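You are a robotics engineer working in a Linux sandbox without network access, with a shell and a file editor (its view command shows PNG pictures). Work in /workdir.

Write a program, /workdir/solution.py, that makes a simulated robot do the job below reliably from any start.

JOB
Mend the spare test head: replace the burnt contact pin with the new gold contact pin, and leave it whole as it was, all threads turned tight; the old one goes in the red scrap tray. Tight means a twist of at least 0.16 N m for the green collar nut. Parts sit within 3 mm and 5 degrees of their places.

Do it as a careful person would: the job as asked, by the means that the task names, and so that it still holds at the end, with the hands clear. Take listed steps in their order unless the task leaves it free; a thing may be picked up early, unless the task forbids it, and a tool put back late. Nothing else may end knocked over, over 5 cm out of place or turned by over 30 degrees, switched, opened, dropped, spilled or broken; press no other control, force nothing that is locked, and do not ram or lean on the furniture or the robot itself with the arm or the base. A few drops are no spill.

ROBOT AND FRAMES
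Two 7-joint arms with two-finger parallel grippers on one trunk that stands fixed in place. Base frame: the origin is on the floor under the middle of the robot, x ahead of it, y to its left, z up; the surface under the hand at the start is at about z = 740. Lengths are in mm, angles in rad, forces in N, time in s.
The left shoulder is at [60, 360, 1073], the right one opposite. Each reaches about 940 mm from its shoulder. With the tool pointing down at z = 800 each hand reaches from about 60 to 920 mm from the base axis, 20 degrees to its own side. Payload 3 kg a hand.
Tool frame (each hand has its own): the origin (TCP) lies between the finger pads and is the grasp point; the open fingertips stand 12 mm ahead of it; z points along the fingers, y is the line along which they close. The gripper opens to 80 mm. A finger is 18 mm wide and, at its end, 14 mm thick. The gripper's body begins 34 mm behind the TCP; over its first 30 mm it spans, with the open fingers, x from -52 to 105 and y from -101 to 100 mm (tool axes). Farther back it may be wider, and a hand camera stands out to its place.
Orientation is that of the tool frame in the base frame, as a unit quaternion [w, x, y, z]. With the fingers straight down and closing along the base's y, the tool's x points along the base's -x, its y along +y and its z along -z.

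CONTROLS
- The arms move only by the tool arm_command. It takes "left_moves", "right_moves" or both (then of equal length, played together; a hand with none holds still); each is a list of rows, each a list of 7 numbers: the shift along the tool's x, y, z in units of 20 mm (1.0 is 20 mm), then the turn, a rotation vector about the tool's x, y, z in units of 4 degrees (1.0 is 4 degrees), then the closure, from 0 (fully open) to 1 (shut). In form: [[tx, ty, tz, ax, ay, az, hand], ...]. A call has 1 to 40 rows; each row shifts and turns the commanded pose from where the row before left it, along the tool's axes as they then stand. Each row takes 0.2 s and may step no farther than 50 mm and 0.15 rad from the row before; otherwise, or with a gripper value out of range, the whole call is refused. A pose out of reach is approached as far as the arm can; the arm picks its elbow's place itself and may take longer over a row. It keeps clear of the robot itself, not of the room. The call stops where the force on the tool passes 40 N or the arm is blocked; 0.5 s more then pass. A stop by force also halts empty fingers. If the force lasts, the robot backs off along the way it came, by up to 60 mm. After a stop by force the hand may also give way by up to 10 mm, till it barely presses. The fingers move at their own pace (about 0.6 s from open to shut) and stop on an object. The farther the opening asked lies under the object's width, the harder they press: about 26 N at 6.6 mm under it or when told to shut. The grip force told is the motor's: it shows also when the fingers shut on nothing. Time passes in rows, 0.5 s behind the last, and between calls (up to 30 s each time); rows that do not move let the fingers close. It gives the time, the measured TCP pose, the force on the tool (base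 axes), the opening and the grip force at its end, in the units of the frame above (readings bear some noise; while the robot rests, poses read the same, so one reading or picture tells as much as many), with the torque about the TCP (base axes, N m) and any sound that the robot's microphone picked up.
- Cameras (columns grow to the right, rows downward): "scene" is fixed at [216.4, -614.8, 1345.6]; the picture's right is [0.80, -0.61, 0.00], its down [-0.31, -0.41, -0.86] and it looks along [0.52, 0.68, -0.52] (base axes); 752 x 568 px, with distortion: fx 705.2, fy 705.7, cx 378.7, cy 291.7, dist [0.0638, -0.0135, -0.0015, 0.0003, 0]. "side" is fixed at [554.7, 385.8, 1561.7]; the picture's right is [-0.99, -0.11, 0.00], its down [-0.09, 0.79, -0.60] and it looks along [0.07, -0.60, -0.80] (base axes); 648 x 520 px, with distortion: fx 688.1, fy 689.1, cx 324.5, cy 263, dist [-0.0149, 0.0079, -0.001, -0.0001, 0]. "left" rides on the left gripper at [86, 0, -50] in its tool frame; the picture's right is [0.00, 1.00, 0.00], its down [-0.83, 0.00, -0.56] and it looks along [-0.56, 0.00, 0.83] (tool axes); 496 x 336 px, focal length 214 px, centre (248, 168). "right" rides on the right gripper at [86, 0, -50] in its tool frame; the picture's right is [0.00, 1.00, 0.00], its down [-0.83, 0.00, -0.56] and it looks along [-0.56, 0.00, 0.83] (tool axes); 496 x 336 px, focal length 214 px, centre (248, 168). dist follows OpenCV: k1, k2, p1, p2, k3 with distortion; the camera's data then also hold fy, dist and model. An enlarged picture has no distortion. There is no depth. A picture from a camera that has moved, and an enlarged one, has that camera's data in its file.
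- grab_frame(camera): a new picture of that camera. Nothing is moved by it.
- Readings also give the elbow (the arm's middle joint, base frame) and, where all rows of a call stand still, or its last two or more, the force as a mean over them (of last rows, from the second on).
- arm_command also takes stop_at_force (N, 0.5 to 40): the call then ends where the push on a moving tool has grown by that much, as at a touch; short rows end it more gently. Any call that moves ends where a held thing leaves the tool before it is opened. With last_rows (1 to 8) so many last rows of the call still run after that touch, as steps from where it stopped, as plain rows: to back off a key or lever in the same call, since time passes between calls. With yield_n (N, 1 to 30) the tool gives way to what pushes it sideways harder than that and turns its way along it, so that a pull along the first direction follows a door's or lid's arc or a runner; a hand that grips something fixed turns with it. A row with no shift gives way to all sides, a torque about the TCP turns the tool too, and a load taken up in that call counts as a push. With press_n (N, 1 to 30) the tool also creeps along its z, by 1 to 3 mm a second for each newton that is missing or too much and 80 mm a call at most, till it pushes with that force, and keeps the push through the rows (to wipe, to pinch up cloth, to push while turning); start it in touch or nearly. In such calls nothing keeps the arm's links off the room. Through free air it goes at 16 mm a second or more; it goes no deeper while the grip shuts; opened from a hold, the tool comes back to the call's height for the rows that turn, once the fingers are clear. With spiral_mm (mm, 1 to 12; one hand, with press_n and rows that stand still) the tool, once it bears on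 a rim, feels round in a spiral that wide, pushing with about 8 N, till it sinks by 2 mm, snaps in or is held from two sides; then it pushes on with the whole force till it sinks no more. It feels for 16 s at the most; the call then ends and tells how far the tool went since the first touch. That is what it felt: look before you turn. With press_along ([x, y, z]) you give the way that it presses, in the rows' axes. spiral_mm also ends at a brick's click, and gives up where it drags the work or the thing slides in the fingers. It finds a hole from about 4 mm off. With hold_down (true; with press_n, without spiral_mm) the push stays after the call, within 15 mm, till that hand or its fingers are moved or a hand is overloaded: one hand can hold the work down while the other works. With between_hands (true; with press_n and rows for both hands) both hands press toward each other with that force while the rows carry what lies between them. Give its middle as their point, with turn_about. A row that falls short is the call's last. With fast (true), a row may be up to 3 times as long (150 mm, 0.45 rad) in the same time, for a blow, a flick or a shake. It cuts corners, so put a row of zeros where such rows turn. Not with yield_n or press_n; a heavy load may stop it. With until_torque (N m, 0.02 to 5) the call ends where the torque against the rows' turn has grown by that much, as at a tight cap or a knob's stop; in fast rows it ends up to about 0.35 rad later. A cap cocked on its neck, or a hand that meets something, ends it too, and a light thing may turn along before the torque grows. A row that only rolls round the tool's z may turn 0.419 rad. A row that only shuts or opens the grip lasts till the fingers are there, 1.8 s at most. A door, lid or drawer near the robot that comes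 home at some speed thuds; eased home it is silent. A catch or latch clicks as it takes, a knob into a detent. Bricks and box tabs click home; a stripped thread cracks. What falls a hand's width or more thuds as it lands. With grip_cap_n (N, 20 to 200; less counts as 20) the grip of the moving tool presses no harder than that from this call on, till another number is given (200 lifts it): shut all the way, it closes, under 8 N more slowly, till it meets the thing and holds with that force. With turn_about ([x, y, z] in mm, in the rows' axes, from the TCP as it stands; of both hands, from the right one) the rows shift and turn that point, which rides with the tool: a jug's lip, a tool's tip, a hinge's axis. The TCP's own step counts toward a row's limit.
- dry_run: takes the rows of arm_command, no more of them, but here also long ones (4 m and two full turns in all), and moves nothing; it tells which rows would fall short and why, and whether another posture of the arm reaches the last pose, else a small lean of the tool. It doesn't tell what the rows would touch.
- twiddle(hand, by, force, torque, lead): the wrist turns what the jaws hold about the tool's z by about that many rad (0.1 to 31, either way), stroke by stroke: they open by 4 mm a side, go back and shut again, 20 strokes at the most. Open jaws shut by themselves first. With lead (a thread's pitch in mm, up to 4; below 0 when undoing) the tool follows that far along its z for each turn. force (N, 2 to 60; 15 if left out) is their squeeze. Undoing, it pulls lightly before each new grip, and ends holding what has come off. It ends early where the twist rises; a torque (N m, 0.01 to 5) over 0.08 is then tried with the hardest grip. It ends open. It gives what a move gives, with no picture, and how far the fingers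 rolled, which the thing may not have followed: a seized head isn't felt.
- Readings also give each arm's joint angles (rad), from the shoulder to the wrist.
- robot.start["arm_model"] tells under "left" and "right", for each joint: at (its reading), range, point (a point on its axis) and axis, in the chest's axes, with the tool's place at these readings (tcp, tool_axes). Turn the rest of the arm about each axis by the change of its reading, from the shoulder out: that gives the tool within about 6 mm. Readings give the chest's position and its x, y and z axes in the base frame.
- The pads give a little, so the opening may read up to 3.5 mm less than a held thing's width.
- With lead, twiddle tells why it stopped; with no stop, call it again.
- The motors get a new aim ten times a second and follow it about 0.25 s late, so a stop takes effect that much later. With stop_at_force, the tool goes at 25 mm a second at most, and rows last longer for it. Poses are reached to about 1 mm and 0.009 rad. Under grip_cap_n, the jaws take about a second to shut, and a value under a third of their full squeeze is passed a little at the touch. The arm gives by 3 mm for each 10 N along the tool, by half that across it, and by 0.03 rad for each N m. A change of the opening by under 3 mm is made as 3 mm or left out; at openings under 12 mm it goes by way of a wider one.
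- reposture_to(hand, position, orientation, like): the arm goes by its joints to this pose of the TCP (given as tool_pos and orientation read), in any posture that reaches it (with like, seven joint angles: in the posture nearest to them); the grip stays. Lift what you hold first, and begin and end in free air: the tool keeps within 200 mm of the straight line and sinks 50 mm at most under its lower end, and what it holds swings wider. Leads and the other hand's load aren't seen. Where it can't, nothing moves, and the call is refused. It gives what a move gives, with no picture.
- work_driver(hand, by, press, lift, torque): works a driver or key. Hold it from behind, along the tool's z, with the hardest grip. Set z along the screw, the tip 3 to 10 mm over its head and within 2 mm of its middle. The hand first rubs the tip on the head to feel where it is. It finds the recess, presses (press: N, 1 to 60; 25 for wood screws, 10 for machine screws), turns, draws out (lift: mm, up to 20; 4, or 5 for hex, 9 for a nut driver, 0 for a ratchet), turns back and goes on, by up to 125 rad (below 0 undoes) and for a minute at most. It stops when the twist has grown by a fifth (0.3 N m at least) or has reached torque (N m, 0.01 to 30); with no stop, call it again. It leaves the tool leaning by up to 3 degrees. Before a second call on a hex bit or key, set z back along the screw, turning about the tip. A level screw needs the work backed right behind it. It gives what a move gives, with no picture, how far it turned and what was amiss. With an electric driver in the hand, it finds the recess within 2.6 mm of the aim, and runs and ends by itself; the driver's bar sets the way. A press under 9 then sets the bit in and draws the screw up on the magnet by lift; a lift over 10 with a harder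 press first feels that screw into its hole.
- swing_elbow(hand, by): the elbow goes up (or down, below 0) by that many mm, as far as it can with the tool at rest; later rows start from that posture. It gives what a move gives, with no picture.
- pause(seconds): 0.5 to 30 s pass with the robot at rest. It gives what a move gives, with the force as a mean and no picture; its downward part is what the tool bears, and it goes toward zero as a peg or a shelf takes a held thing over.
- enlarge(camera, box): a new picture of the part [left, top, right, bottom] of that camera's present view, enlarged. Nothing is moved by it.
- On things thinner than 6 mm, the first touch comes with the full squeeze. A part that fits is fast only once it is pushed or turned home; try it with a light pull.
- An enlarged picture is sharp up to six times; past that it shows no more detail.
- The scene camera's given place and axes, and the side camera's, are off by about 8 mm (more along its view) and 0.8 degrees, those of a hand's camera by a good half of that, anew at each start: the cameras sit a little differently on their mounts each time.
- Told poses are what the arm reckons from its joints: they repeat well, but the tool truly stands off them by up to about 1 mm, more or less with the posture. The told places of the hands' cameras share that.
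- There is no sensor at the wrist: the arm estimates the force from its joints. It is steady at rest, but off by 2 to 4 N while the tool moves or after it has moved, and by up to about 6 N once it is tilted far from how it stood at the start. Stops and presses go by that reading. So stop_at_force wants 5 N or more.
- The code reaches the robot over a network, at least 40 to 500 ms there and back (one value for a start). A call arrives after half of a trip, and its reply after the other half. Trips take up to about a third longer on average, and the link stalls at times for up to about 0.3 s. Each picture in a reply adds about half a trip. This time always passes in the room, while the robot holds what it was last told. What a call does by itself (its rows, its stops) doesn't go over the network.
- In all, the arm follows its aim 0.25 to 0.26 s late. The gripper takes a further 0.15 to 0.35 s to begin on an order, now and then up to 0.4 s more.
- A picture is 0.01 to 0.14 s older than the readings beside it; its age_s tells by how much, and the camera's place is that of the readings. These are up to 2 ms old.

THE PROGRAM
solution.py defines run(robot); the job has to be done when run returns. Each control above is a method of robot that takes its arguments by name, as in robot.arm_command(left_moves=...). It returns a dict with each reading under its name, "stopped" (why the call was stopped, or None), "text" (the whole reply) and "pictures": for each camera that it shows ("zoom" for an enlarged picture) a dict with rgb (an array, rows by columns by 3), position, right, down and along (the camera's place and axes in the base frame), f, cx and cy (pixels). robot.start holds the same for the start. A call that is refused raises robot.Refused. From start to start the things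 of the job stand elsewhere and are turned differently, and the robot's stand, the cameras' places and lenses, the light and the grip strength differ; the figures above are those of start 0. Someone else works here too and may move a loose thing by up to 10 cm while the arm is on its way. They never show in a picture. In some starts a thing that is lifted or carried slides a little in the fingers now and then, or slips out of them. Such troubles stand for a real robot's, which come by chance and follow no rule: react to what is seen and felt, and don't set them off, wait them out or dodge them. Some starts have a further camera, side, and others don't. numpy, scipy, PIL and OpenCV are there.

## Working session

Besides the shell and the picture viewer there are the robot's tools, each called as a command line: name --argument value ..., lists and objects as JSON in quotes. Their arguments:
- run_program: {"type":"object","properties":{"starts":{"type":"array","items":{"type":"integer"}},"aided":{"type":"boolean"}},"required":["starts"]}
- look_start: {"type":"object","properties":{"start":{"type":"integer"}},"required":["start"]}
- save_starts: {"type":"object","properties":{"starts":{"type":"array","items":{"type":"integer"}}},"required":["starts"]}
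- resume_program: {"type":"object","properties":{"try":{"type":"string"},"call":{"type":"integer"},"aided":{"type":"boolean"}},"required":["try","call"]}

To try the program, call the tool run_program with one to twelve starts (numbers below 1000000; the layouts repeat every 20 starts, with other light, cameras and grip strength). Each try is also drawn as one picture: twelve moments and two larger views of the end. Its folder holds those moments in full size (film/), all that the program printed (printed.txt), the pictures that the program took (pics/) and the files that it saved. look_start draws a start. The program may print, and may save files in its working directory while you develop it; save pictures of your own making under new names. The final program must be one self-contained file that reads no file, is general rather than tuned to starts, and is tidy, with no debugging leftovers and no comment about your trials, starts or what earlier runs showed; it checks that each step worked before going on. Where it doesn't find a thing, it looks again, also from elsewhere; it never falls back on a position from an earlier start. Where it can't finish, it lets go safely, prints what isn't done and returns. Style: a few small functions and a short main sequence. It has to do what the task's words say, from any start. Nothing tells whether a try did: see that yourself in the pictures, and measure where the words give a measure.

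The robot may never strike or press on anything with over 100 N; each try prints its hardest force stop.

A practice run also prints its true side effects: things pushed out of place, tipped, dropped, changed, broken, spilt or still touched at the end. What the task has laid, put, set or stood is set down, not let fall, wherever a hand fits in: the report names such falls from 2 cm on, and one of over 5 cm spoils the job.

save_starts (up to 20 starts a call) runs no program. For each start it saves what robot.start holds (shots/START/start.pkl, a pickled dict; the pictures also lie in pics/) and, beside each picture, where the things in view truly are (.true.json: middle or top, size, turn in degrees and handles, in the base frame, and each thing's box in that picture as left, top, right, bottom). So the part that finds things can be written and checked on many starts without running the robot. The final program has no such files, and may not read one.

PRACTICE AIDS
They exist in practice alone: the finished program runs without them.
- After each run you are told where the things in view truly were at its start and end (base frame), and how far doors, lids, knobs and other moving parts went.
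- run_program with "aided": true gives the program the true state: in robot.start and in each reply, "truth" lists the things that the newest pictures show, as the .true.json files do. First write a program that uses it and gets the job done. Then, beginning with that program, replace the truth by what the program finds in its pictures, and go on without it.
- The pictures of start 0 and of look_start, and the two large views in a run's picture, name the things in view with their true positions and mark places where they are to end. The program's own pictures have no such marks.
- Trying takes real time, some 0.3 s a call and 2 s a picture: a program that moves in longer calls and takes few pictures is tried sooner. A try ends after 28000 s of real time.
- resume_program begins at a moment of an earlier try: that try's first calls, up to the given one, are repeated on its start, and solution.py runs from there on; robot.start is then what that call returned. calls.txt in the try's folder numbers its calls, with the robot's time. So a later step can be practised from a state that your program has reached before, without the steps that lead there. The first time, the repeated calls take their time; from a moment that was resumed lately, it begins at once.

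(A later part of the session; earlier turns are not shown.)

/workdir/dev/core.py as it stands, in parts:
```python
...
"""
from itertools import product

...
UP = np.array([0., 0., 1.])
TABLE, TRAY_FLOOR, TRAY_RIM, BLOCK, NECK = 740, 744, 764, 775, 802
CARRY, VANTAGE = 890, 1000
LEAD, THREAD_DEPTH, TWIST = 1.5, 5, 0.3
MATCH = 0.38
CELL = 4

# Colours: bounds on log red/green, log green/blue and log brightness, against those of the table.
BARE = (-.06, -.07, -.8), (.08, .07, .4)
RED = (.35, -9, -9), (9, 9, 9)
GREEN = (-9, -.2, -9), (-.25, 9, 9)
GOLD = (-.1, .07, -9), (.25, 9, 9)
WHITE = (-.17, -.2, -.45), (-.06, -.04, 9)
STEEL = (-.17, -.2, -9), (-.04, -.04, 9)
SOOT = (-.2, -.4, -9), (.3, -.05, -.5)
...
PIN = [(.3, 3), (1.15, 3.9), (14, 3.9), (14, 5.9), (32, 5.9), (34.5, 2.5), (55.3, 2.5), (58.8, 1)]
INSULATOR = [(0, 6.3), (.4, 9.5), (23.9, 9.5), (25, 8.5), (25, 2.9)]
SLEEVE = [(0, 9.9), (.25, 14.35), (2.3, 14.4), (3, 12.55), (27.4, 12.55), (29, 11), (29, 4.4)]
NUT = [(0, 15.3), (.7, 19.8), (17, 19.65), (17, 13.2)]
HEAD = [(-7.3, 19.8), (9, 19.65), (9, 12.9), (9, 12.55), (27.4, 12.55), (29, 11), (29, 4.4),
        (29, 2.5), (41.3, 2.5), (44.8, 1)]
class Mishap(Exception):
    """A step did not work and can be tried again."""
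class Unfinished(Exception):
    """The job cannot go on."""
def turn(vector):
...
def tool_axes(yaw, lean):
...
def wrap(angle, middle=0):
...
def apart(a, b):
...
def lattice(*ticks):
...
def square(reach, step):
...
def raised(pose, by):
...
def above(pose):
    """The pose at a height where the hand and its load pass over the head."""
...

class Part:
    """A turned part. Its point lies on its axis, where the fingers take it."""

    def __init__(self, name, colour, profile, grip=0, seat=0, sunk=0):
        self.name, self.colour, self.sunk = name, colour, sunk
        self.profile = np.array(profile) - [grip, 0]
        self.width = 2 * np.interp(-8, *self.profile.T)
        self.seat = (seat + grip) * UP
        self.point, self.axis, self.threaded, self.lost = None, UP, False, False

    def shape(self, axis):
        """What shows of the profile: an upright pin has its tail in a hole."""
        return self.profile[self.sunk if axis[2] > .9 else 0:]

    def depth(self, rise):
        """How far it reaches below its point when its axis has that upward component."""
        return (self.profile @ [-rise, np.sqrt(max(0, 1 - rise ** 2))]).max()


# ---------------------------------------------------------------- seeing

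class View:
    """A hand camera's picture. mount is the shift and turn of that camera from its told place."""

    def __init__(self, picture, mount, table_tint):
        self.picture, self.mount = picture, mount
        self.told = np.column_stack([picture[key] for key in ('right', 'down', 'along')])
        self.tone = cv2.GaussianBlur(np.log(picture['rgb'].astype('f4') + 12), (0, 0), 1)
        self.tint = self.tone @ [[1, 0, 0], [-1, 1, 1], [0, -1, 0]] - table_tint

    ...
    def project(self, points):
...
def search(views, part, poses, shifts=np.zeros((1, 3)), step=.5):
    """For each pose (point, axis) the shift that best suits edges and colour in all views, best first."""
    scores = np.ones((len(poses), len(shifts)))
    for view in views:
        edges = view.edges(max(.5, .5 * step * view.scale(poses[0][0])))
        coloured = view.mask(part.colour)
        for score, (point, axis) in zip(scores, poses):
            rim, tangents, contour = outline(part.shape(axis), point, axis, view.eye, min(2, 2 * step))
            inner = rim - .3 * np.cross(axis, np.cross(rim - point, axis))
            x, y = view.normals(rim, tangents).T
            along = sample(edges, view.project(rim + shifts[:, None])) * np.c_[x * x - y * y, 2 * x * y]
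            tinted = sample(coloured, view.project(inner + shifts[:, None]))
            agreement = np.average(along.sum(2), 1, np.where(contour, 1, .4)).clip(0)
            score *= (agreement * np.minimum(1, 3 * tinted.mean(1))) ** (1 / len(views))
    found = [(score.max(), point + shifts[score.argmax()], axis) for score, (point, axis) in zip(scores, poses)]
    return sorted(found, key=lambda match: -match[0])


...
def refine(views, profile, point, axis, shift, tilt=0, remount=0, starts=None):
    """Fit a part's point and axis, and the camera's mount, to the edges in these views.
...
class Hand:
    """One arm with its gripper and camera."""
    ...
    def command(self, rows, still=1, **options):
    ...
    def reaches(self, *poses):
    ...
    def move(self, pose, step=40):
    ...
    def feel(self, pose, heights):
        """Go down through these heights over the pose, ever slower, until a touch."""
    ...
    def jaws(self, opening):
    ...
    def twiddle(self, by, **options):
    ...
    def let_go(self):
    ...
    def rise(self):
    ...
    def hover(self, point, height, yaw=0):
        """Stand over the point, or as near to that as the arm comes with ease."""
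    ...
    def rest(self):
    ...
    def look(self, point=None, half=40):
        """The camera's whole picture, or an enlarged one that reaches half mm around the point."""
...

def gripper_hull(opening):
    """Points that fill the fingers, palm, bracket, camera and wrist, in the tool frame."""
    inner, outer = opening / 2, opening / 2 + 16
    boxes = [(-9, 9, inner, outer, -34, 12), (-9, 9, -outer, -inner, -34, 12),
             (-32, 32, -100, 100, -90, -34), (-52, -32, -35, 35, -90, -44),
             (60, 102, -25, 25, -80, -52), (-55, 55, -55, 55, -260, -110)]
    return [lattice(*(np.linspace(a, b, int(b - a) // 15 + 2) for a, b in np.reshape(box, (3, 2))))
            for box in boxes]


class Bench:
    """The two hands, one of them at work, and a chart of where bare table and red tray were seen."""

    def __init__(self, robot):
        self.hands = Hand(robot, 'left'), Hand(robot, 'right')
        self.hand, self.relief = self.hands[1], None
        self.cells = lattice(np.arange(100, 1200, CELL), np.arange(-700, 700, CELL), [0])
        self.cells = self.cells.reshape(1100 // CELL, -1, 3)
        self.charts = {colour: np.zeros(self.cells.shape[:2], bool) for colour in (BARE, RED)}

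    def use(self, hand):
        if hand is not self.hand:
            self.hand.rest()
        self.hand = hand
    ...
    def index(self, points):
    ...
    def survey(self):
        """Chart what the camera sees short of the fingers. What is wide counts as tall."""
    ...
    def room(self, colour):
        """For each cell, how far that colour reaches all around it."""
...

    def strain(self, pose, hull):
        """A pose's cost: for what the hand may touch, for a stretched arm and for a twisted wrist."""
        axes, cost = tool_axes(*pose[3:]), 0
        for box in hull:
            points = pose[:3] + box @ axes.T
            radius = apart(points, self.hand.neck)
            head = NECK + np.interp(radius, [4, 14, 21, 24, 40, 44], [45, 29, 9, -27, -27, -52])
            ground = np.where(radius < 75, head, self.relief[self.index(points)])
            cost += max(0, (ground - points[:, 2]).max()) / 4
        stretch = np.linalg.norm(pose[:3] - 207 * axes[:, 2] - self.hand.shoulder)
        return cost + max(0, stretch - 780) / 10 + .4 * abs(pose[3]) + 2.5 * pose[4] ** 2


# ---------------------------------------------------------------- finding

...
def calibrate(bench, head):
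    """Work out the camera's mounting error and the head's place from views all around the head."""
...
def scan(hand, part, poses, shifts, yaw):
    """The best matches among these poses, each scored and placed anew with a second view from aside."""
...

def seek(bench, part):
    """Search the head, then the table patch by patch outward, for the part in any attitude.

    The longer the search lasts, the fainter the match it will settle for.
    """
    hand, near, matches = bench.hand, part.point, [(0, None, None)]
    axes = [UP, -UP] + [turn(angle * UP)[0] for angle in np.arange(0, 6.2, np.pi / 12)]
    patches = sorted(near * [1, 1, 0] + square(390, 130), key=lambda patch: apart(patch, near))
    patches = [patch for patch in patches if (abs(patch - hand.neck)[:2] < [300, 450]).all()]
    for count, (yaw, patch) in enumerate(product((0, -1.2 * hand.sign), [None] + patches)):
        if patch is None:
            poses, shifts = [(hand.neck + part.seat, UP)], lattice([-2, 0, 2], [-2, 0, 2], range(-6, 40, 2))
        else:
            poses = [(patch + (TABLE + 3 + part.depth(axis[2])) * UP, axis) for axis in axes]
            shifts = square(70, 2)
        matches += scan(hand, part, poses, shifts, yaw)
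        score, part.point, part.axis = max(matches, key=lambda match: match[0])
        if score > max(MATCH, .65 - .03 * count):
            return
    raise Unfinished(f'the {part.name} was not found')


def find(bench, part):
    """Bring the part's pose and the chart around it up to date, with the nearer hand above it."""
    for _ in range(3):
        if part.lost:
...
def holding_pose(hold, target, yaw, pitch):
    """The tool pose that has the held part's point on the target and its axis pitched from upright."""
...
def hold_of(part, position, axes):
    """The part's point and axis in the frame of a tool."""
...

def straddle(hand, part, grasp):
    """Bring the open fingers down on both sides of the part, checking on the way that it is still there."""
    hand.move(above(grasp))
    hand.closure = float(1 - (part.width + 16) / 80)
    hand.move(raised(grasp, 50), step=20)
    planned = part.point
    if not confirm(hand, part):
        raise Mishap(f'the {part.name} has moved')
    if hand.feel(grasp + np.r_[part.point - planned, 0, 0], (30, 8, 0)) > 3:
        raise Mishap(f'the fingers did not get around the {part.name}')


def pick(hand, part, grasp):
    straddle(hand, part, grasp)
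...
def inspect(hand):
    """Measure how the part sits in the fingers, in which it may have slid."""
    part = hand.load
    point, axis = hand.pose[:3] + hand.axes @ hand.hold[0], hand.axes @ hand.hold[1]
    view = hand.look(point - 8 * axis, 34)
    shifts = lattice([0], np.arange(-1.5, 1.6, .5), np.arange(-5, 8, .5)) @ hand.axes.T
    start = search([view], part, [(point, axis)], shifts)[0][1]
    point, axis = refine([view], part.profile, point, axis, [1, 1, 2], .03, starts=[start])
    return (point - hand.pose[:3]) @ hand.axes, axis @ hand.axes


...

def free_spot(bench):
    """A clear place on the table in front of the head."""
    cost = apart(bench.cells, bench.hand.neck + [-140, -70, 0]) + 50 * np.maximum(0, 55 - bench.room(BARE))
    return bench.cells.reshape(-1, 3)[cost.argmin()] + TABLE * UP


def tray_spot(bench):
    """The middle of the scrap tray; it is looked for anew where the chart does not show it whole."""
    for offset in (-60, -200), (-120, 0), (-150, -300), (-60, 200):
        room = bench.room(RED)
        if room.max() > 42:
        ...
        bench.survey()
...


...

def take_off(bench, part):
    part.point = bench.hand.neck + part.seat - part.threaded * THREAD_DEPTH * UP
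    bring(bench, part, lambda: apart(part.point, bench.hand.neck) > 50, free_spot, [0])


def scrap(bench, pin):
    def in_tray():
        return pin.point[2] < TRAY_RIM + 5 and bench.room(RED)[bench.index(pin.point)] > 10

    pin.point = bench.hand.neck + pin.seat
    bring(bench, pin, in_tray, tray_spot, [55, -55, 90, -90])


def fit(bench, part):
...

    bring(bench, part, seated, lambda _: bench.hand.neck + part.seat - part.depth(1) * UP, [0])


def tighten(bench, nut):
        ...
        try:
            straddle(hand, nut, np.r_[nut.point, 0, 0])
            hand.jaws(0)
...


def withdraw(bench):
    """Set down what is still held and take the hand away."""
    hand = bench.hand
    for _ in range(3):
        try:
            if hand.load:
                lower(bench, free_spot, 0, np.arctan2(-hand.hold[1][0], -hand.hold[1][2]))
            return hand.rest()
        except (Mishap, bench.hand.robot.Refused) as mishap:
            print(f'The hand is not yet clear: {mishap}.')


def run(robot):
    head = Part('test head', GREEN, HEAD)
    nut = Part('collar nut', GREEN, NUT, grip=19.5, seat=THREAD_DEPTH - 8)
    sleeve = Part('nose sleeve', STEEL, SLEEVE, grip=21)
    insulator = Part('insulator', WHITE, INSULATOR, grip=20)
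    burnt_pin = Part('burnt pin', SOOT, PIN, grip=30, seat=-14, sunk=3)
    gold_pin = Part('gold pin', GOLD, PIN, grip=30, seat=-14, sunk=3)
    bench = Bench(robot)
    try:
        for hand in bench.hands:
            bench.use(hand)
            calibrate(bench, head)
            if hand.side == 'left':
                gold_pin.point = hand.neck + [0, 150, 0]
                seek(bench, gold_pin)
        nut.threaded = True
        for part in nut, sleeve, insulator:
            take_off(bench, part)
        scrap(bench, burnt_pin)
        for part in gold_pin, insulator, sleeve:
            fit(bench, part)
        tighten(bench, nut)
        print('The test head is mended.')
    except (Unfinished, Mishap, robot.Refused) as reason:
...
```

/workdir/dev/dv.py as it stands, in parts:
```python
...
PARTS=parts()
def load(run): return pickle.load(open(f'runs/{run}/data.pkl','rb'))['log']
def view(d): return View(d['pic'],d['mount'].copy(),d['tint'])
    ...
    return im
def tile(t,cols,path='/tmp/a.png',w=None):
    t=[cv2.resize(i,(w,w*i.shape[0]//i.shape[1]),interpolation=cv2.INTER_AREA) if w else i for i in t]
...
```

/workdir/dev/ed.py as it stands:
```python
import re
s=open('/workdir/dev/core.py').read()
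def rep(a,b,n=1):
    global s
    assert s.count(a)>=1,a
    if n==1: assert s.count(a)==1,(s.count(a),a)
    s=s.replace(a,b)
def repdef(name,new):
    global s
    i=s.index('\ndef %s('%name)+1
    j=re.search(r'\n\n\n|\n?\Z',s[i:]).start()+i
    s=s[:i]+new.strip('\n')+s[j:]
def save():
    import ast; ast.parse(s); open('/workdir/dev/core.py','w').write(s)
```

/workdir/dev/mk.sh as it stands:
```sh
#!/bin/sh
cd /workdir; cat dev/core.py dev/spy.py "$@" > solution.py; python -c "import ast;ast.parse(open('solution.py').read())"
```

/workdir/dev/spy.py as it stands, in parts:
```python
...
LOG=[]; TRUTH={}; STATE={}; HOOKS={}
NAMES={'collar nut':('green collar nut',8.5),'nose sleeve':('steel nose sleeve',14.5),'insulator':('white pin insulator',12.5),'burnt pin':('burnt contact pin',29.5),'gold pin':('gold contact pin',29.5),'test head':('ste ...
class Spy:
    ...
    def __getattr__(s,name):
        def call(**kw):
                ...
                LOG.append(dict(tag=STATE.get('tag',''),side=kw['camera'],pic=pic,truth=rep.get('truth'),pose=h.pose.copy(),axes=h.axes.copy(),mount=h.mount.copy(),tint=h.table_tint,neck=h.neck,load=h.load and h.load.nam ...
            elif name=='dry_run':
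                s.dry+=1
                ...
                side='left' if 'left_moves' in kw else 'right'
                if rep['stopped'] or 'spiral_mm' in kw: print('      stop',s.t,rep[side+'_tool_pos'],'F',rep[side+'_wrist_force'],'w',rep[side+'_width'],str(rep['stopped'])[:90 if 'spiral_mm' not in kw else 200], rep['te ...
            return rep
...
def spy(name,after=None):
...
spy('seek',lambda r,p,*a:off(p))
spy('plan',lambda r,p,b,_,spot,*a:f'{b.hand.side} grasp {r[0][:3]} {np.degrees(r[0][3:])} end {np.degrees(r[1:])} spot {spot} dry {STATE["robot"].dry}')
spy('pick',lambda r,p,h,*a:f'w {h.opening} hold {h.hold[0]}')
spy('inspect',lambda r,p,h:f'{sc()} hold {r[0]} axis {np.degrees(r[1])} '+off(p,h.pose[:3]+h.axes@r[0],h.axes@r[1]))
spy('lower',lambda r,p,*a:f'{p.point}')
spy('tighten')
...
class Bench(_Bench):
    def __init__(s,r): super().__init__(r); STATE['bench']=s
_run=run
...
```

```bash
cd /workdir && cat > dev/tri.py <<'EOF'
import re,sys,glob,numpy as np,collections
T=collections.defaultdict(list); F=collections.defaultdict(list); CT=collections.defaultdict(list); CF=collections.defaultdict(list); I=collections.defaultdict(list)
for f in sorted(sum([glob.glob(f'runs/{a}*/printed.txt') for a in sys.argv[1:]],[])):
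    for l in open(f):
        m=re.search(r'#(\d+) (triangulate|confirm|inspect) ([a-z ]+): (?:True |False )?\[?([\d.]+).*? mid \[(.*?)\] tilt ([\d.]+) \| err \[(.*?)\] true tilt (\d+)',l)
        if not m: continue
        n,kind,p,s,mid,t,e,tt=m.groups(); e=np.array(e.split(),float); ok=np.linalg.norm(e)<5 and abs(float(t)-float(tt))<15
        rec=(float(s),f.split('/')[1][1:3]+'s'+f.split('/')[1].split('start')[1]+'#'+n,int(float(t)),int(np.linalg.norm(e)))
        {'triangulate':(F,T),'confirm':(CF,CT),'inspect':(I,I)}[kind][int(ok)][p].append(rec)
for p in T:
    print(p); print('  tri true ',sorted(T[p])[:14]); print('  tri false',sorted(F[p])[::-1][:14])
for p in CT:
    print(p); print('  conf true ',sorted(CT[p])[:6]); print('  conf false',sorted(CF[p])[::-1][:6]); print('  inspect',sorted(I[p])[:6])
EOF
python dev/tri.py 018; grep -E "DROP|truth|Trying|seek|SEEK|plan|stop |lower|inspect|pick" runs/018_start7/printed.txt | cut -c1-170 | sed -n 62,80p
```

```text
gold pin
  tri true  [(0.42, '18s0#81', 90, 1), (0.55, '18s7#12', 0, 1), (0.57, '18s0#82', 92, 0), (0.57, '18s5#99', 91, 2), (0.59, '18s0#16', 0, 2), (0.59, '18s4#12', 0, 1), (0.61, '18s5#102', 91, 1), (0.67, '18s5#11', 0, 0)]
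  tri false [(0.03, '18s5#94', 0, 33), (0.01, '18s5#101', 180, 51), (0.0, '18s5#100', 0, 49)]
nose sleeve
  tri true  [(0.53, '18s5#50', 180, 1), (0.62, '18s0#39', 0, 1), (0.66, '18s7#124', 0, 2)]
  tri false [(0.53, '18s5#43', 180, 13), (0.5, '18s7#123', 180, 69), (0.49, '18s5#51', 0, 6), (0.49, '18s5#45', 0, 7), (0.48, '18s7#187', 180, 765), (0.46, '18s7#164', 180, 766), (0.46, '18s7#150', 180, 821), (0.41, '18s7#165', 0, 765), (0.41, '18s5#42', 86, 3), (0.4, '18s5#47', 86, 19), (0.39, '18s5#48', 83, 9), (0.38, '18s7#126', 91, 6), (0.38, '18s0#38', 180, 33), (0.37, '18s7#138', 180, 769)]
insulator
  tri true  [(0.73, '18s0#65', 96, 1), (0.74, '18s0#64', 96, 2), (0.77, '18s7#90', 92, 0), (0.78, '18s0#63', 84, 1), (0.78, '18s7#93', 90, 1), (0.79, '18s0#62', 84, 1), (0.93, '18s5#116', 0, 3), (0.93, '18s5#65', 0, 1)]
  tri false [(0.85, '18s5#117', 180, 2), (0.84, '18s5#66', 180, 2), (0.5, '18s4#578', 0, 785), (0.49, '18s4#343', 180, 807), (0.48, '18s7#91', 13, 1), (0.46, '18s7#92', 163, 1), (0.46, '18s5#660', 84, 702), (0.46, '18s4#346', 91, 796), (0.46, '18s4#344', 0, 807), (0.45, '18s5#745', 95, 702), (0.45, '18s5#743', 91, 702), (0.45, '18s5#687', 88, 702), (0.45, '18s5#661', 87, 703), (0.45, '18s5#602', 92, 702)]
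collar nut
  tri true  [(0.87, '18s0#108', 0, 0), (0.87, '18s7#30', 180, 0), (0.89, '18s4#26', 180, 1)]
  tri false [(0.82, '18s4#27', 0, 1), (0.8, '18s7#31', 0, 1), (0.73, '18s0#109', 180, 0), (0.4, '18s7#32', 86, 11), (0.39, '18s4#28', 89, 8), (0.31, '18s7#33', 83, 14), (0.31, '18s0#110', 88, 11), (0.3, '18s4#29', 89, 9), (0.26, '18s0#111', 88, 11)]
burnt pin
  tri true  [(0.4, '18s5#81', 91, 2), (0.58, '18s5#79', 91, 1), (0.58, '18s5#80', 90, 1), (0.64, '18s7#67', 90, 1), (0.67, '18s7#70', 90, 1), (0.76, '18s7#55', 0, 1)]
  tri false [(0.46, '18s7#56', 180, 4), (0.28, '18s5#76', 87, 18), (0.14, '18s7#57', 90, 56), (0.1, '18s7#68', 0, 19), (0.08, '18s7#69', 180, 33), (0.08, '18s7#58', 97, 12)]
collar nut
  conf true  [(0.57, '18s7#25', 0, 1), (0.58, '18s0#27', 0, 1), (0.59, '18s7#23', 0, 1), (0.6, '18s0#119', 0, 1), (0.6, '18s5#22', 0, 0), (0.61, '18s0#120', 0, 1)]
  conf false [(0.0, '18s0#105', 0, 28)]
  inspect [(0.31, '18s7#27', 2, 1), (0.61, '18s0#29', 0, 1), (0.73, '18s0#116', 0, 1)]
nose sleeve
  conf true  [(0.52, '18s5#57', 180, 1), (0.52, '18s7#38', 0, 1), (0.53, '18s7#36', 0, 1), (0.54, '18s0#100', 0, 1), (0.58, '18s0#32', 0, 1), (0.58, '18s5#38', 0, 1)]
  conf false [(0.57, '18s7#207', 180, 765), (0.56, '18s7#225', 180, 765), (0.56, '18s7#222', 180, 765), (0.56, '18s7#216', 180, 765), (0.55, '18s7#201', 180, 765), (0.54, '18s7#219', 180, 765)]
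  inspect [(0.59, '18s0#102', 1, 2), (0.66, '18s7#40', 0, 1), (0.68, '18s4#36', 0, 1)]
insulator
  conf true  [(0.0, '18s4#108', 180, 2), (0.0, '18s4#141', 180, 2), (0.0, '18s4#175', 180, 2), (0.0, '18s4#209', 180, 2), (0.0, '18s4#244', 180, 2), (0.0, '18s4#529', 180, 2)]
  conf false [(0.37, '18s4#625', 98, 807), (0.36, '18s5#566', 84, 701), (0.35, '18s5#684', 84, 702), (0.35, '18s5#267', 91, 700), (0.35, '18s4#315', 97, 806), (0.34, '18s5#536', 79, 702)]
  inspect [(0.51, '18s0#95', 1, 1), (0.6, '18s7#116', 1, 1), (0.65, '18s7#47', 0, 1)]
burnt pin
  conf true  [(0.56, '18s5#84', 91, 0), (0.69, '18s5#82', 91, 0), (0.7, '18s5#87', 90, 0), (0.71, '18s0#68', 0, 1), (0.71, '18s0#70', 0, 1), (0.75, '18s0#73', 90, 1)]
  conf false [(0.25, '18s7#64', 90, 6)]
  inspect [(0.54, '18s7#63', 54, 1), (0.57, '18s5#86', 53, 1), (0.66, '18s0#72', 55, 1)]
gold pin
  conf true  [(0.48, '18s0#86', 92, 1), (0.52, '18s0#84', 92, 1), (0.56, '18s0#77', 0, 2), (0.57, '18s0#89', 0, 1), (0.6, '18s0#75', 0, 1), (0.63, '18s7#73', 0, 1)]
  conf false []
  inspect [(0.41, '18s0#88', 52, 2), (0.47, '18s5#107', 1, 2), (0.62, '18s7#77', 0, 1)]
 706.4 #126 seek nose sleeve: mid [552.8 -28.3 753.7] tilt 0.0 | err [-1.2  1.7 -1.3] true tilt 0
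 708.7 #128 plan nose sleeve: right grasp [553.5 -28.7 760.2] [ 0. 15.] end [0. 0.] spot [699.6  41.  802. ] dry 15
 726.9 #129 pick nose sleeve: w 25.0 hold [-0.2 -0.1  0.8]
  DROP nose sleeve at [-53.8 -25.  910.4] [ -1.5 -22.6]
Trying again: the nose sleeve slipped out of the fingers.
      ** truth steel nose sleeve [371.0, -14.0, 53.0] -> [503.0, 245.0, 14.0] tilt 95
 794.7 #154 seek nose sleeve: mid [701.8  42.6 786. ] tilt 180.0 | err [ 197.8 -201.4  772. ] true tilt 95
 869.0 #182 seek nose sleeve: mid [551.1  45.5 752.8] tilt 180.0 | err [  47.1 -198.5  738.8] true tilt 95
 918.2 #200 seek nose sleeve: mid [545.5  44.1 752.2] tilt 180.0 | err [  41.5 -199.9  738.2] true tilt 95
 922.8 #202 plan nose sleeve: right grasp [546.2  45.6 754.6] [ 0. 30.] end [ -60. -105.] spot [560. -32. 740.] dry 16
Trying again: the nose sleeve has moved.
 933.2 #205 plan nose sleeve: right grasp [546.5  45.5 754.6] [150.  30.] end [ -60. -105.] spot [560. -32. 740.] dry 17
Trying again: the nose sleeve has moved.
 950.1 #208 plan nose sleeve: right grasp [546.1  45.6 754.6] [150.  30.] end [ -60. -105.] spot [560. -32. 740.] dry 18
Trying again: the nose sleeve has moved.
 966.9 #211 plan nose sleeve: right grasp [546.2  45.6 754.6] [ 0. 30.] end [ -60. -105.] spot [560. -32. 740.] dry 19
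Trying again: the nose sleeve has moved.
 977.4 #214 plan nose sleeve: right grasp [546.1  45.7 754.6] [150.  30.] end [ -60. -105.] spot [560. -32. 740.] dry 20
Trying again: the nose sleeve has moved.
```

```bash
cd /workdir && cat > dev/pick.py <<'EOF'
import sys,pickle,cv2,numpy as np,glob
# usage: pick.py w 018s5:43,44 018s7:1-3
w=int(sys.argv[1]); t=[]
for a in sys.argv[2:]:
    r,ids=a.split(':'); n,s=r.split('s'); L=pickle.load(open(f'runs/{int(n):03d}_start{s}/data.pkl','rb'))['log']; I=[]
    for x in ids.split(','):
        if '-' in x: i,j=x.split('-'); I+=range(int(i),int(j)+1)
        else: I.append(int(x))
    for i in I:
        d=L[i]; im=cv2.resize(d['pic']['rgb'],(w,w*336//496),interpolation=cv2.INTER_AREA); cv2.putText(im,f"{r} {i} {d['side'][0]} {d['tag']}",(2,12),0,0.45,(255,255,0),1); t.append(im)
cols=min(len(t),1984//w)
while len(t)%cols: t.append(t[0]*0)
cv2.imwrite('/tmp/a.png',np.vstack([np.hstack(t[k:k+cols]) for k in range(0,len(t),cols)])[...,::-1])
EOF
python dev/pick.py 496 18s5:49,56,115 18s7:26,29,33,122,123,206 18s0:38,107,87
```

```text
(no output)
```

View /tmp/a.png

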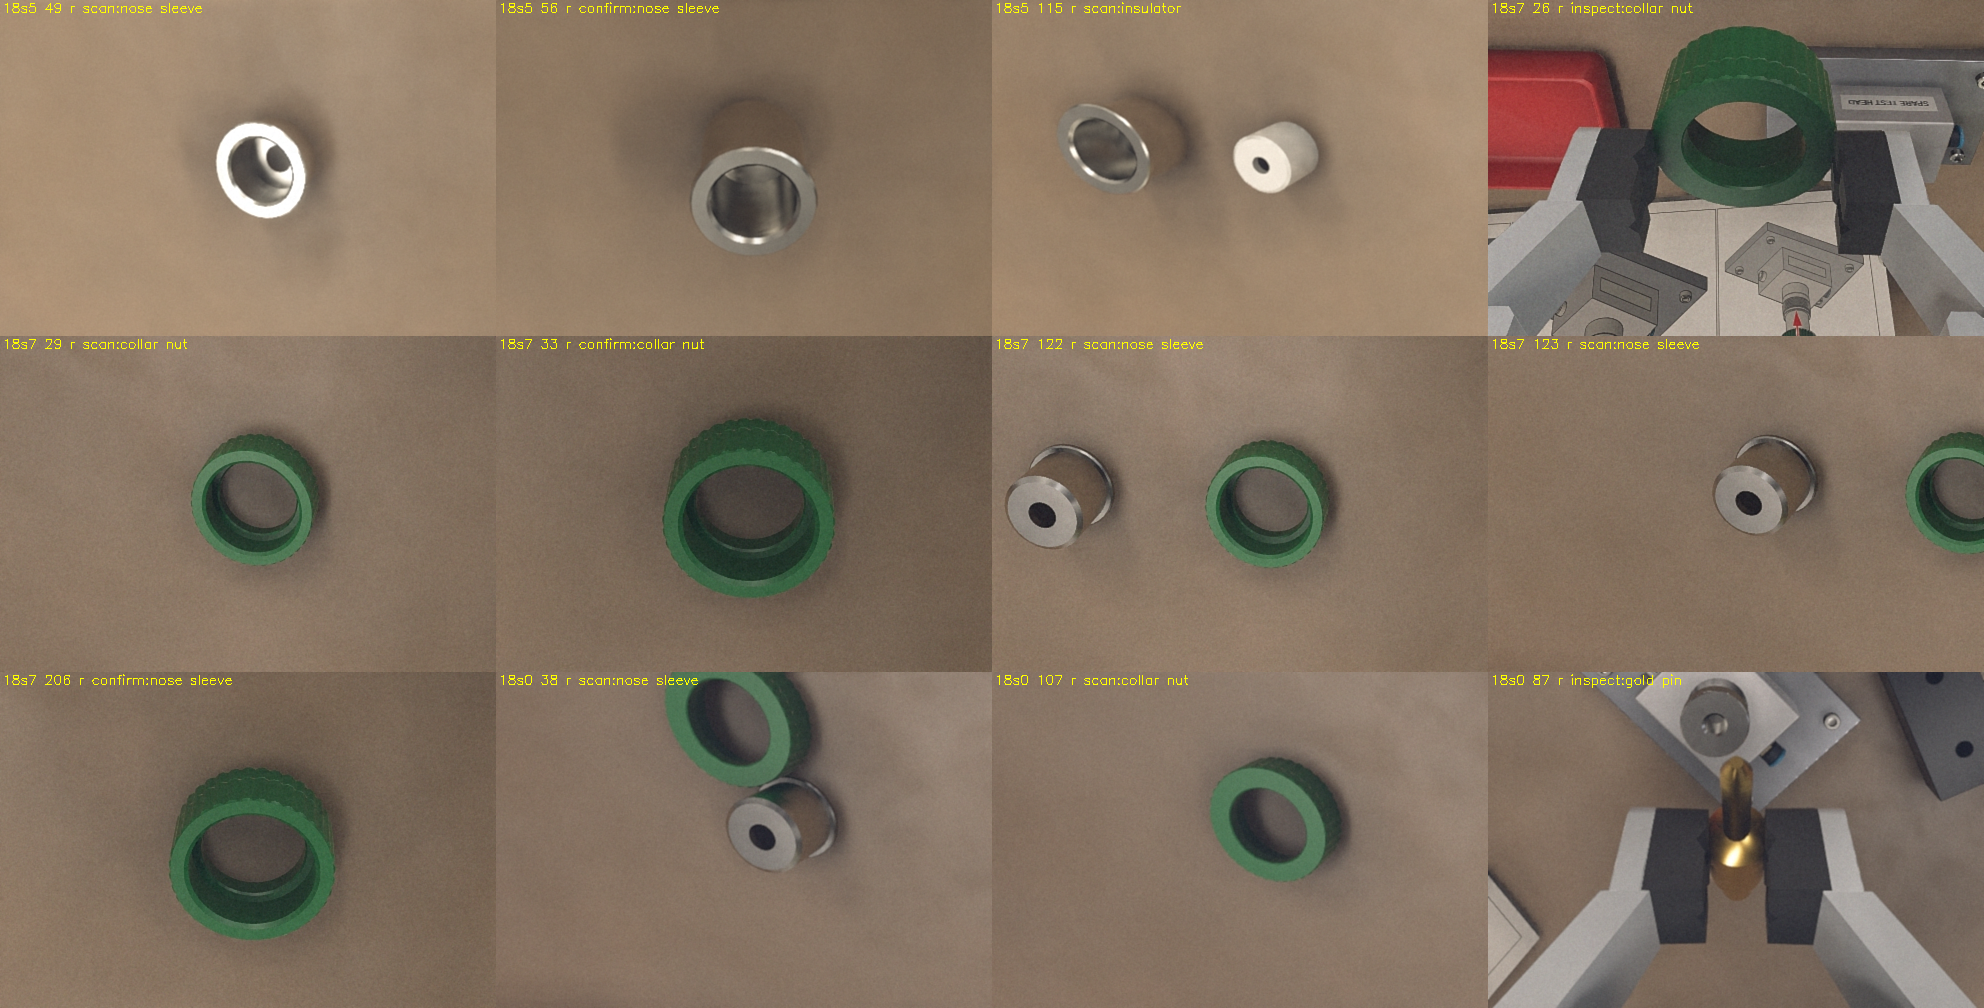

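```bash
cd /workdir && cat > dev/t9.py <<'EOF'
# inner-rim weight vs. separation on saved confirm pictures
from dv import *
import core
NAMES={'collar nut':('green collar nut',8.5),'nose sleeve':('steel nose sleeve',14.5),'insulator':('white pin insulator',12.5),'burnt pin':('burnt contact pin',29.5),'gold pin':('gold contact pin',29.5)}
src=open('dev/core.py').read()
rows=[]
for run in ('018_start0','018_start5','018_start7','017_start6'):
    L=load(run)
    for i,d in enumerate(L[:230]):
        if ':' not in d['tag'] or d['tag'].split(':')[0] not in('confirm','scan'): continue
        n=d['tag'].split(':')[1]; p=PARTS[n]; t=[x for x in d['truth'] or [] if x['name']==NAMES[n][0] and 'centre' in x]
        if not t or t[0]['tilt'] not in (0,180) or t[0]['centre'][2]<700: continue
        v=view(d); c=np.array(t[0]['centre']); px=v.project(c)
        if not(60<px[0]<436 and 60<px[1]<276): continue
        rows.append((run,i,n,v,c,t[0]['tilt']))
import collections
for w in ('np.where(contour, 1, .4)','np.where(contour, 1, 1)','np.where(contour, 1, 1.5)'):
    g={}; exec(src.replace('np.where(contour, 1, .4)',w),g); R=collections.defaultdict(list)
    for run,i,n,v,c,tilt in rows:
        p=PARTS[n]; k=NAMES[n][1]+p.profile[0,0]; a=UP*(1 if tilt==0 else -1)
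        s=[g['search']([v],p,[(c-k*x,x)],square(3,.5),1)[0][0] for x in (a,-a)]
        R[n,'head' if c[2]>790 else 'table',tilt].append(s)
    print(w)
    for k in sorted(R): s=np.array(R[k]); print('  ',k,len(s),'true min/med %.2f %.2f  margin min/med %.2f %.2f'%(s[:,0].min(),np.median(s[:,0]),(s[:,0]-s[:,1]).min(),np.median(s[:,0]-s[:,1])))
EOF
python dev/t9.py
```

```text
np.where(contour, 1, .4)
   ('burnt pin', 'head', 0) 8 true min/med 0.68 0.77  margin min/med 0.42 0.52
   ('burnt pin', 'table', 0) 6 true min/med 0.75 0.81  margin min/med 0.17 0.44
   ('collar nut', 'head', 0) 14 true min/med 0.58 0.63  margin min/med 0.04 0.06
   ('collar nut', 'table', 0) 12 true min/med 0.72 0.90  margin min/med 0.15 0.17
   ('collar nut', 'table', 180) 6 true min/med 0.87 0.87  margin min/med 0.06 0.08
   ('gold pin', 'head', 0) 4 true min/med 0.56 0.67  margin min/med -0.02 0.36
   ('gold pin', 'table', 0) 16 true min/med 0.52 0.66  margin min/med 0.34 0.47
   ('insulator', 'head', 0) 11 true min/med 0.56 0.65  margin min/med -0.03 0.02
   ('insulator', 'table', 0) 20 true min/med 0.87 0.94  margin min/med 0.07 0.09
   ('nose sleeve', 'head', 0) 10 true min/med 0.43 0.51  margin min/med 0.16 0.24
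   ('nose sleeve', 'table', 0) 24 true min/med 0.58 0.68  margin min/med 0.10 0.26
   ('nose sleeve', 'table', 180) 9 true min/med 0.50 0.52  margin min/med -0.01 0.01
np.where(contour, 1, 1)
   ('burnt pin', 'head', 0) 8 true min/med 0.64 0.71  margin min/med 0.45 0.51
   ('burnt pin', 'table', 0) 6 true min/med 0.68 0.75  margin min/med 0.21 0.45
   ('collar nut', 'head', 0) 14 true min/med 0.53 0.57  margin min/med 0.06 0.10
   ('collar nut', 'table', 0) 12 true min/med 0.74 0.91  margin min/med 0.24 0.30
   ('collar nut', 'table', 180) 6 true min/med 0.88 0.88  margin min/med 0.12 0.14
   ('gold pin', 'head', 0) 4 true min/med 0.52 0.57  margin min/med -0.00 0.36
   ('gold pin', 'table', 0) 16 true min/med 0.47 0.62  margin min/med 0.34 0.49
   ('insulator', 'head', 0) 11 true min/med 0.57 0.67  margin min/med 0.04 0.10
   ('insulator', 'table', 0) 20 true min/med 0.87 0.93  margin min/med 0.15 0.19
   ('nose sleeve', 'head', 0) 10 true min/med 0.43 0.48  margin min/med 0.18 0.22
   ('nose sleeve', 'table', 0) 24 true min/med 0.55 0.69  margin min/med 0.09 0.28
   ('nose sleeve', 'table', 180) 9 true min/med 0.56 0.59  margin min/med 0.06 0.08
np.where(contour, 1, 1.5)
   ('burnt pin', 'head', 0) 8 true min/med 0.60 0.68  margin min/med 0.46 0.51
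   ('burnt pin', 'table', 0) 6 true min/med 0.64 0.72  margin min/med 0.21 0.45
   ('collar nut', 'head', 0) 14 true min/med 0.50 0.54  margin min/med 0.07 0.11
   ('collar nut', 'table', 0) 12 true min/med 0.75 0.92  margin min/med 0.29 0.35
   ('collar nut', 'table', 180) 6 true min/med 0.88 0.88  margin min/med 0.14 0.18
   ('gold pin', 'head', 0) 4 true min/med 0.48 0.53  margin min/med 0.02 0.36
   ('gold pin', 'table', 0) 16 true min/med 0.44 0.59  margin min/med 0.32 0.49
   ('insulator', 'head', 0) 11 true min/med 0.58 0.68  margin min/med 0.07 0.13
   ('insulator', 'table', 0) 20 true min/med 0.86 0.93  margin min/med 0.19 0.24
   ('nose sleeve', 'head', 0) 10 true min/med 0.44 0.48  margin min/med 0.16 0.21
   ('nose sleeve', 'table', 0) 24 true min/med 0.53 0.70  margin min/med 0.09 0.27
   ('nose sleeve', 'table', 180) 9 true min/med 0.59 0.63  margin min/med 0.09 0.12
```

```bash
cd /workdir && cat > /tmp/e.py <<'EOF'
import sys; sys.path.insert(0,'/workdir/dev')
import ed
from ed import *
rep("np.where(contour, 1, .4)","np.where(contour, 1, min(1, part.width / 20) ** 2)")
i=ed.s.index('class Part:'); j=ed.s.index('# ---------------------------------------------------------------- seeing')
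ed.s=ed.s[:i]+'''class Part:
    """A turned part. Its point lies on its axis, where the fingers take it.

    seat is the height of its foot over the neck; pitches, the tilts at which it can be put down.
    """

    def __init__(self, name, colour, profile, grip=0, seat=0, pitches=STANDING):
        self.name, self.colour, self.pitches = name, colour, pitches
        self.profile = np.array(profile) - [grip, 0]
        self.width = 2 * np.interp(-8, *self.profile.T)
        self.seat = (seat + grip) * UP
        self.point, self.axis, self.threaded, self.lost = np.zeros(3), UP, False, False
        self.failed_grasps = []

    def shape(self, axis):
        """What shows of the profile: an upright pin has its tail in a hole."""
        return self.profile[3 if self.pitches is LYING and axis[2] > .9 else 0:]

    def depth(self, rise):
        """How far it reaches below its point when its axis has that upward component."""
        return (self.profile @ [-rise, np.sqrt(max(0, 1 - rise ** 2))]).max()

    def cover(self, points):
        """The height of its top for those points that are over it or nearly so."""
        reach = max(self.depth(self.axis[0]), self.depth(self.axis[1])) + 6
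        return (apart(points, self.point) < reach) * (self.point[2] + self.depth(-self.axis[2]))


'''+ed.s[j:]
rep("CELL = 4\n","""CELL = 4
STANDING, LYING, OVERTURNED = np.radians([0]), np.radians([55, -55, 90, -90]), np.radians([105, -105])
""")
rep('''    """The two hands, one of them at work, and a chart of where bare table and red tray were seen."""

    def __init__(self, robot):
        self.hands = Hand(robot, 'left'), Hand(robot, 'right')
''','''    """The hands, one of them at work, the parts, and a chart of where bare table and red tray were seen."""

    def __init__(self, robot, parts):
        self.hands, self.parts = (Hand(robot, 'left'), Hand(robot, 'right')), parts
''')
i=ed.s.index('    def strain('); j=ed.s.index('# ---------------------------------------------------------------- finding')
ed.s=ed.s[:i]+'''    def others(self, part):
        return [other for other in self.parts if other is not part and not other.lost]

    def strain(self, part, pose):
        """A pose's cost: for what the hand may touch, for a stretched arm and for a twisted wrist."""
        axes, (points, pieces) = tool_axes(*pose[3:]), gripper_hull(part.width + 16)
        points = pose[:3] + points @ axes.T
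        radius = apart(points, self.hand.neck)
        head = np.interp(radius, [18, 20, 40, 44], [NECK, BLOCK, BLOCK, PLATE])
        ground = [np.where(radius < 75, head, self.relief[self.index(points)])]
        ground = np.max(ground + [other.cover(points) for other in self.others(part)], axis=0)
        touch = np.maximum.reduceat(ground - points[:, 2], pieces).clip(0).sum()
        stretch = np.linalg.norm(pose[:3] - 207 * axes[:, 2] - self.hand.shoulder)
        return touch / 3 + max(0, stretch - 780) / 10 + .4 * abs(pose[3]) + abs(pose[4]) + 2 * pose[4] ** 2


'''+ed.s[j:]
rep("TRAY_RIM, BLOCK, NECK = 740, 744, 764, 775, 802","TRAY_RIM = 740, 744, 764\nPLATE, BLOCK, NECK, PALM_ON_PIN = 750, 775, 802, 813.5")
rep("from itertools import product","from functools import cache\nfrom itertools import product")
rep('''def gripper_hull(opening):
    """Points that fill the fingers, palm, bracket, camera and wrist, in the tool frame."""''','''@cache
def gripper_hull(opening):
    """Tool-frame points that fill the fingers, palm, bracket, camera and wrist; where each piece begins."""''')
rep('''    return [lattice(*(np.linspace(a, b, int(b - a) // 15 + 2) for a, b in np.reshape(box, (3, 2))))
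            for box in boxes]''','''    pieces = [lattice(*(np.linspace(a, b, int(b - a) // 15 + 2) for a, b in np.reshape(box, (3, 2))))
              for box in boxes]
    return np.concatenate(pieces), np.cumsum([0] + [len(piece) for piece in pieces[:-1]])''')
repdef('confirm','''
def confirm(hand, part):
    """Whether a close look shows the part about where it is thought to be; its pose is brought up to date."""
    middle = part.point + part.profile[[0, -1], 0].mean() * part.axis
    view, poses = hand.look(middle), [(part.point, part.axis)]
    if abs(part.axis[2]) < .5:
        poses.append((2 * middle - part.point, -part.axis))
    score, point, axis = search([view], part, poses, square(3, .5))[0]
    if score > MATCH:
        part.point, part.axis = refine([view], part.shape(axis), point, axis, [2, 2, 0])
    return score > MATCH
''')
repdef('seek','''
def seek(bench, part):
    """Search the head, then the table patch by patch outward, for the part in any attitude.

    The longer the search lasts, the fainter the match it will settle for.
    """
    hand, near, best = bench.hand, part.point, 0
    axes = [UP, -UP] + [turn(angle * UP)[0] for angle in np.arange(0, 6.2, np.pi / 12)]
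    patches = sorted(near * [1, 1, 0] + square(390, 130), key=lambda patch: apart(patch, near))
    patches = [patch for patch in patches if (abs(patch - hand.neck)[:2] < [300, 450]).all()]
    for count, (yaw, patch) in enumerate(product((0, -1.2 * hand.sign), [None] + patches)):
        if patch is None:
            poses, shifts = [(hand.neck + part.seat, UP)], lattice([-2, 0, 2], [-2, 0, 2], range(-6, 40, 2))
        else:
            poses = [(patch + (TABLE + 3 + part.depth(axis[2])) * UP, axis) for axis in axes]
            shifts = square(70, 2)
        for score, point, axis in scan(hand, part, poses, shifts, yaw):
            if patch is not None and any(apart(point, other.point) < 15 for other in bench.others(part)):
                score *= .75
            if score > best:
                best, part.point, part.axis = score, point, axis
        if best > max(MATCH, .6 - .02 * count):
            return
    raise Unfinished(f'the {part.name} was not found')
''')
repdef('plan','''
def placings(bench, part, hold, spot, pitches):
    """The least strained ways to put the part, held so, on the spot: each with strain, pose and pitch."""
    ways = [(holding_pose(hold, spot + part.depth(np.cos(pitch)) * UP, yaw, pitch), pitch)
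            for yaw, pitch in product(-bench.hand.sign * YAWS, pitches)]
    ways = [(bench.strain(part, pose), pose, pitch) for pose, pitch in ways if abs(pose[4]) < 1.4]
    return sorted(ways, key=lambda way: way[0])[:6]


def plan(bench, part, spot, pitches):
    """The least strained grasp, among those that have not failed, that gets the part to the spot."""
    hand, yaws, options = bench.hand, -bench.hand.sign * YAWS, []
    if abs(part.axis[2]) < 1:
        yaws = wrap(np.arctan2(part.axis[1], part.axis[0]) + np.array([0, np.pi]), -1.6 * hand.sign)
    for yaw, lean in product(yaws, np.radians([0] if part.threaded else range(-45, 31, 15))):
        lowest = part.point[2] - part.depth(part.axis[2]) + 12 * np.cos(lean) + 9 * abs(np.sin(lean)) + 2
        grasp = np.r_[part.point[:2], max(part.point[2], lowest, part.threaded * PALM_ON_PIN), yaw, lean]
        cost = bench.strain(part, grasp) + 4 * sum(abs(grasp - old)[3:].max() < .2 for old in part.failed_grasps)
        hold = hold_of(part, grasp[:3], tool_axes(yaw, lean))
        options += [(cost + way[0], grasp, way[1]) for way in placings(bench, part, hold, spot, pitches)]
    for _, grasp, end in sorted(options, key=lambda option: option[0])[:100]:
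        if hand.reaches(grasp, end):
            return grasp
    raise Unfinished(f'the {part.name} is out of reach')
''')
rep("CELL = 4\n","CELL = 4\nYAWS = np.radians(np.arange(-60, 241, 30))\n")
repdef('straddle','''
def straddle(hand, part, grasp):
    """Bring the open fingers down on both sides of the part, checking on the way that it is still there."""
    hand.move(above(grasp))
    hand.closure = float(1 - (part.width + 16) / 80)
    hand.move(raised(grasp, 50), step=20)
    point, axis = part.point, part.axis
    if not confirm(hand, part) or axis @ part.axis < 0:
        raise Mishap(f'the {part.name} has moved')
    if hand.feel(grasp + np.r_[part.point - point, 0, 0], (30, 8, 0)) > 3:
        part.failed_grasps.append(grasp)
        raise Mishap(f'the fingers did not get around the {part.name}')
''')
repdef('pick','''
def unscrew(hand, nut):
    """Turn the nut off its thread and bring the fingers lower around it."""
    if not any('come off' in hand.twiddle(-31, force=25, torque=1) for _ in range(4)):
        raise Mishap('the nut did not come off its thread')
    nut.threaded, nut.point = False, np.r_[hand.pose[:2], NECK + nut.seat[2]]
    hand.jaws(nut.width + 16)
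    hand.feel(np.r_[nut.point, hand.pose[3], 0], (0,))


def pick(hand, part, grasp):
    straddle(hand, part, grasp)
    if part.threaded:
        unscrew(hand, part)
    hand.hold = hold_of(part, hand.pose[:3], hand.axes)
    hand.jaws(0)
    if not -4 < hand.opening - part.width < 2.5:
        part.failed_grasps.append(grasp)
        hand.jaws(part.width + 16)
        raise Mishap(f'the {part.name} is not in the fingers')
    hand.load = part
    hand.rise()
''')
rep("np.arange(-5, 8, .5)) @ hand.axes.T\n","np.arange(-4, 15, .5)) @ hand.axes.T\n")
repdef('lower','''
def lower(bench, where, pitches):
    """Set the held part down on the spot that where gives: on the head, or after a fresh look."""
    hand, part = bench.hand, bench.hand.load
    if where is not seat_spot:
        hand.hover(where(bench, part) - [15, 0, 0], CARRY + 15)
        bench.survey()
    spot = where(bench, part)
    ways = placings(bench, part, hand.hold, spot, pitches)
    _, pose, pitch = next((way for way in ways if hand.reaches(way[1])), (None, None, None))
    if pose is None:
        raise Mishap(f'the place for the {part.name} is out of reach')
    hand.rise()
    hand.move(above(pose))
    hold = inspect(hand)
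    pose = holding_pose(hold, spot + part.depth(np.cos(pitch)) * UP, pose[3], pitch)
    if where is seat_spot:
        short = hand.feel(pose, (55, 40, 28, 18, 9, -3))
        if short > 4:
            hand.command([], still=3, press_n=8, spiral_mm=4, press_along=(-hold[1]).tolist())
            short = hand.feel(np.r_[hand.pose[:2], pose[2:]], (-3,))
    else:
        hand.move(raised(pose, 45), step=20)
        short = hand.feel(pose, (12, -4))
    if short > 7:
        raise Mishap(f'the {part.name} stopped {short:.0f} mm short')
    part.axis = turn(pose[3] * UP)[:, 0] * np.sign(pitch) if pitch else UP
    part.point = np.r_[(hand.pose[:3] + hand.axes @ hold[0])[:2], spot[2] + part.depth(part.axis[2])]
    hand.let_go()
    hand.rise()


def seat_spot(bench, part):
    return bench.hand.neck + part.seat - part.depth(1) * UP
''')
rep("def free_spot(bench):","def free_spot(bench, _):")
rep("def tray_spot(bench):","def tray_spot(bench, _):")
repdef('bring','''
def bring(bench, part, where, pitches, arrived):
    """Take the part to the spot that where gives, as often as it takes for a look to show it arrived.

    A part that stands on its head is first laid on its side; one that will not go is set aside and taken anew.
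    """
    for _ in range(12):
        try:
            if not bench.hand.load:
                find(bench, part)
                if arrived():
                    return
                upended = part.axis[2] < -.7 and pitches is STANDING
                routes = [(free_spot, OVERTURNED) if upended else (where, pitches)] * 2
                pick(bench.hand, part, plan(bench, part, routes[0][0](bench, part), routes[0][1]))
            if routes:
                lower(bench, *routes.pop())
            else:
                lower(bench, free_spot, part.pitches)
                part.lost = True
        except Mishap as mishap:
            print(f'Trying again: {mishap}.')
    raise Unfinished(f'the {part.name} did not get to its place')
''')
repdef('take_off','''
def take_off(bench, part):
    bring(bench, part, free_spot, STANDING, lambda: apart(part.point, bench.hand.neck) > 50)
''')
repdef('scrap','''
def scrap(bench, pin):
    def in_tray():
        return pin.point[2] < TRAY_RIM and bench.room(RED)[bench.index(pin.point)] > 10

    bring(bench, pin, tray_spot, LYING, in_tray)
''')
rep("    bring(bench, part, seated, lambda _: bench.hand.neck + part.seat - part.depth(1) * UP, [0])","    bring(bench, part, seat_spot, STANDING, seated)")
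rep("straddle(hand, nut, np.r_[nut.point, 0, 0])","straddle(hand, nut, np.r_[nut.point[:2], PALM_ON_PIN + THREAD_DEPTH, 0, 0])")
repdef('withdraw','''
def withdraw(bench):
    """Set down what is still held and take the hand away."""
    hand = bench.hand
    for _ in range(3):
        try:
            if hand.load:
                lower(bench, free_spot, hand.load.pitches)
            return hand.rest()
        except (Mishap, hand.robot.Refused) as mishap:
            print(f'The hand is not yet clear: {mishap}.')


def locate(bench, head):
    """Find the head with each hand, and with it its parts; then look for the gold pin."""
    *fitted, gold_pin = bench.parts
    for hand in bench.hands:
        bench.use(hand)
        calibrate(bench, head)
        for part in fitted:
            part.point = hand.neck + part.seat - part.threaded * THREAD_DEPTH * UP
        if hand.side == 'left':
            gold_pin.point = hand.neck + [0, 150, 0]
            seek(bench, gold_pin)
''')
repdef('run','''
def run(robot):
    head = Part('test head', GREEN, HEAD)
    nut = Part('collar nut', GREEN, NUT, grip=15.5, seat=THREAD_DEPTH - 8)
    sleeve = Part('nose sleeve', STEEL, SLEEVE, grip=17.5)
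    insulator = Part('insulator', WHITE, INSULATOR, grip=16)
    burnt_pin = Part('burnt pin', SOOT, PIN, grip=30, seat=-14, pitches=LYING)
    gold_pin = Part('gold pin', GOLD, PIN, grip=30, seat=-14, pitches=LYING)
    nut.threaded = True
    bench = Bench(robot, [nut, sleeve, insulator, burnt_pin, gold_pin])
    steps = [(locate, head), (take_off, nut), (take_off, sleeve), (take_off, insulator), (scrap, burnt_pin),
             (fit, gold_pin), (fit, insulator), (fit, sleeve), (tighten, nut)]
    try:
        while steps:
            step, part = steps[0]
            step(bench, part)
            steps.pop(0)
        print('The test head is mended.')
    except (Unfinished, Mishap, robot.Refused) as reason:
        left = ', '.join(f"{step.__name__.replace('_', ' ')} the {part.name}" for step, part in steps)
        print(f'Stopped: {reason}. Not done: {left}.')
    withdraw(bench)
''')
save()
t=open('/workdir/dev/spy.py').read()
t=t.replace("""grasp {r[0][:3]} {np.degrees(r[0][3:])} end {np.degrees(r[1:])} spot""","""grasp {r[:3]} {np.degrees(r[3:])} spot""")
t=t.replace("def __init__(s,r): super().__init__(r); STATE['bench']=s","def __init__(s,*a): super().__init__(*a); STATE['bench']=s")
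t=t.replace("spy('lower',lambda r,p,*a:f'{p.point}')","spy('lower',lambda r,p,b,*a:f'{p.point} tool {np.degrees(b.hand.pose[3:])}')")
t=t.replace("""            elif name=='dry_run':""","""            elif name=='dry_run':""")
t=t.replace("""                if rep['stopped'] or 'spiral_mm' in kw: print('      stop',s.t,""","""                if rep['stopped'] or 'spiral_mm' in kw: print('      stop',s.t,'from',STATE['bench'].hand.pose[:3],'of',len(kw[side+'_moves']),""")
open('/workdir/dev/spy.py','w').write(t)
t=open('/workdir/dev/dv.py').read()
t=t.replace("grip=19.5","grip=15.5").replace("grip=21","grip=17.5").replace("grip=20","grip=16").replace("sunk=3","pitches=LYING")
open('/workdir/dev/dv.py','w').write(t)
EOF
python /tmp/e.py && sh dev/mk.sh && python -m pyflakes dev/core.py; python -V
```

```text
Python 3.13.15
python3.13: No module named pyflakes
```

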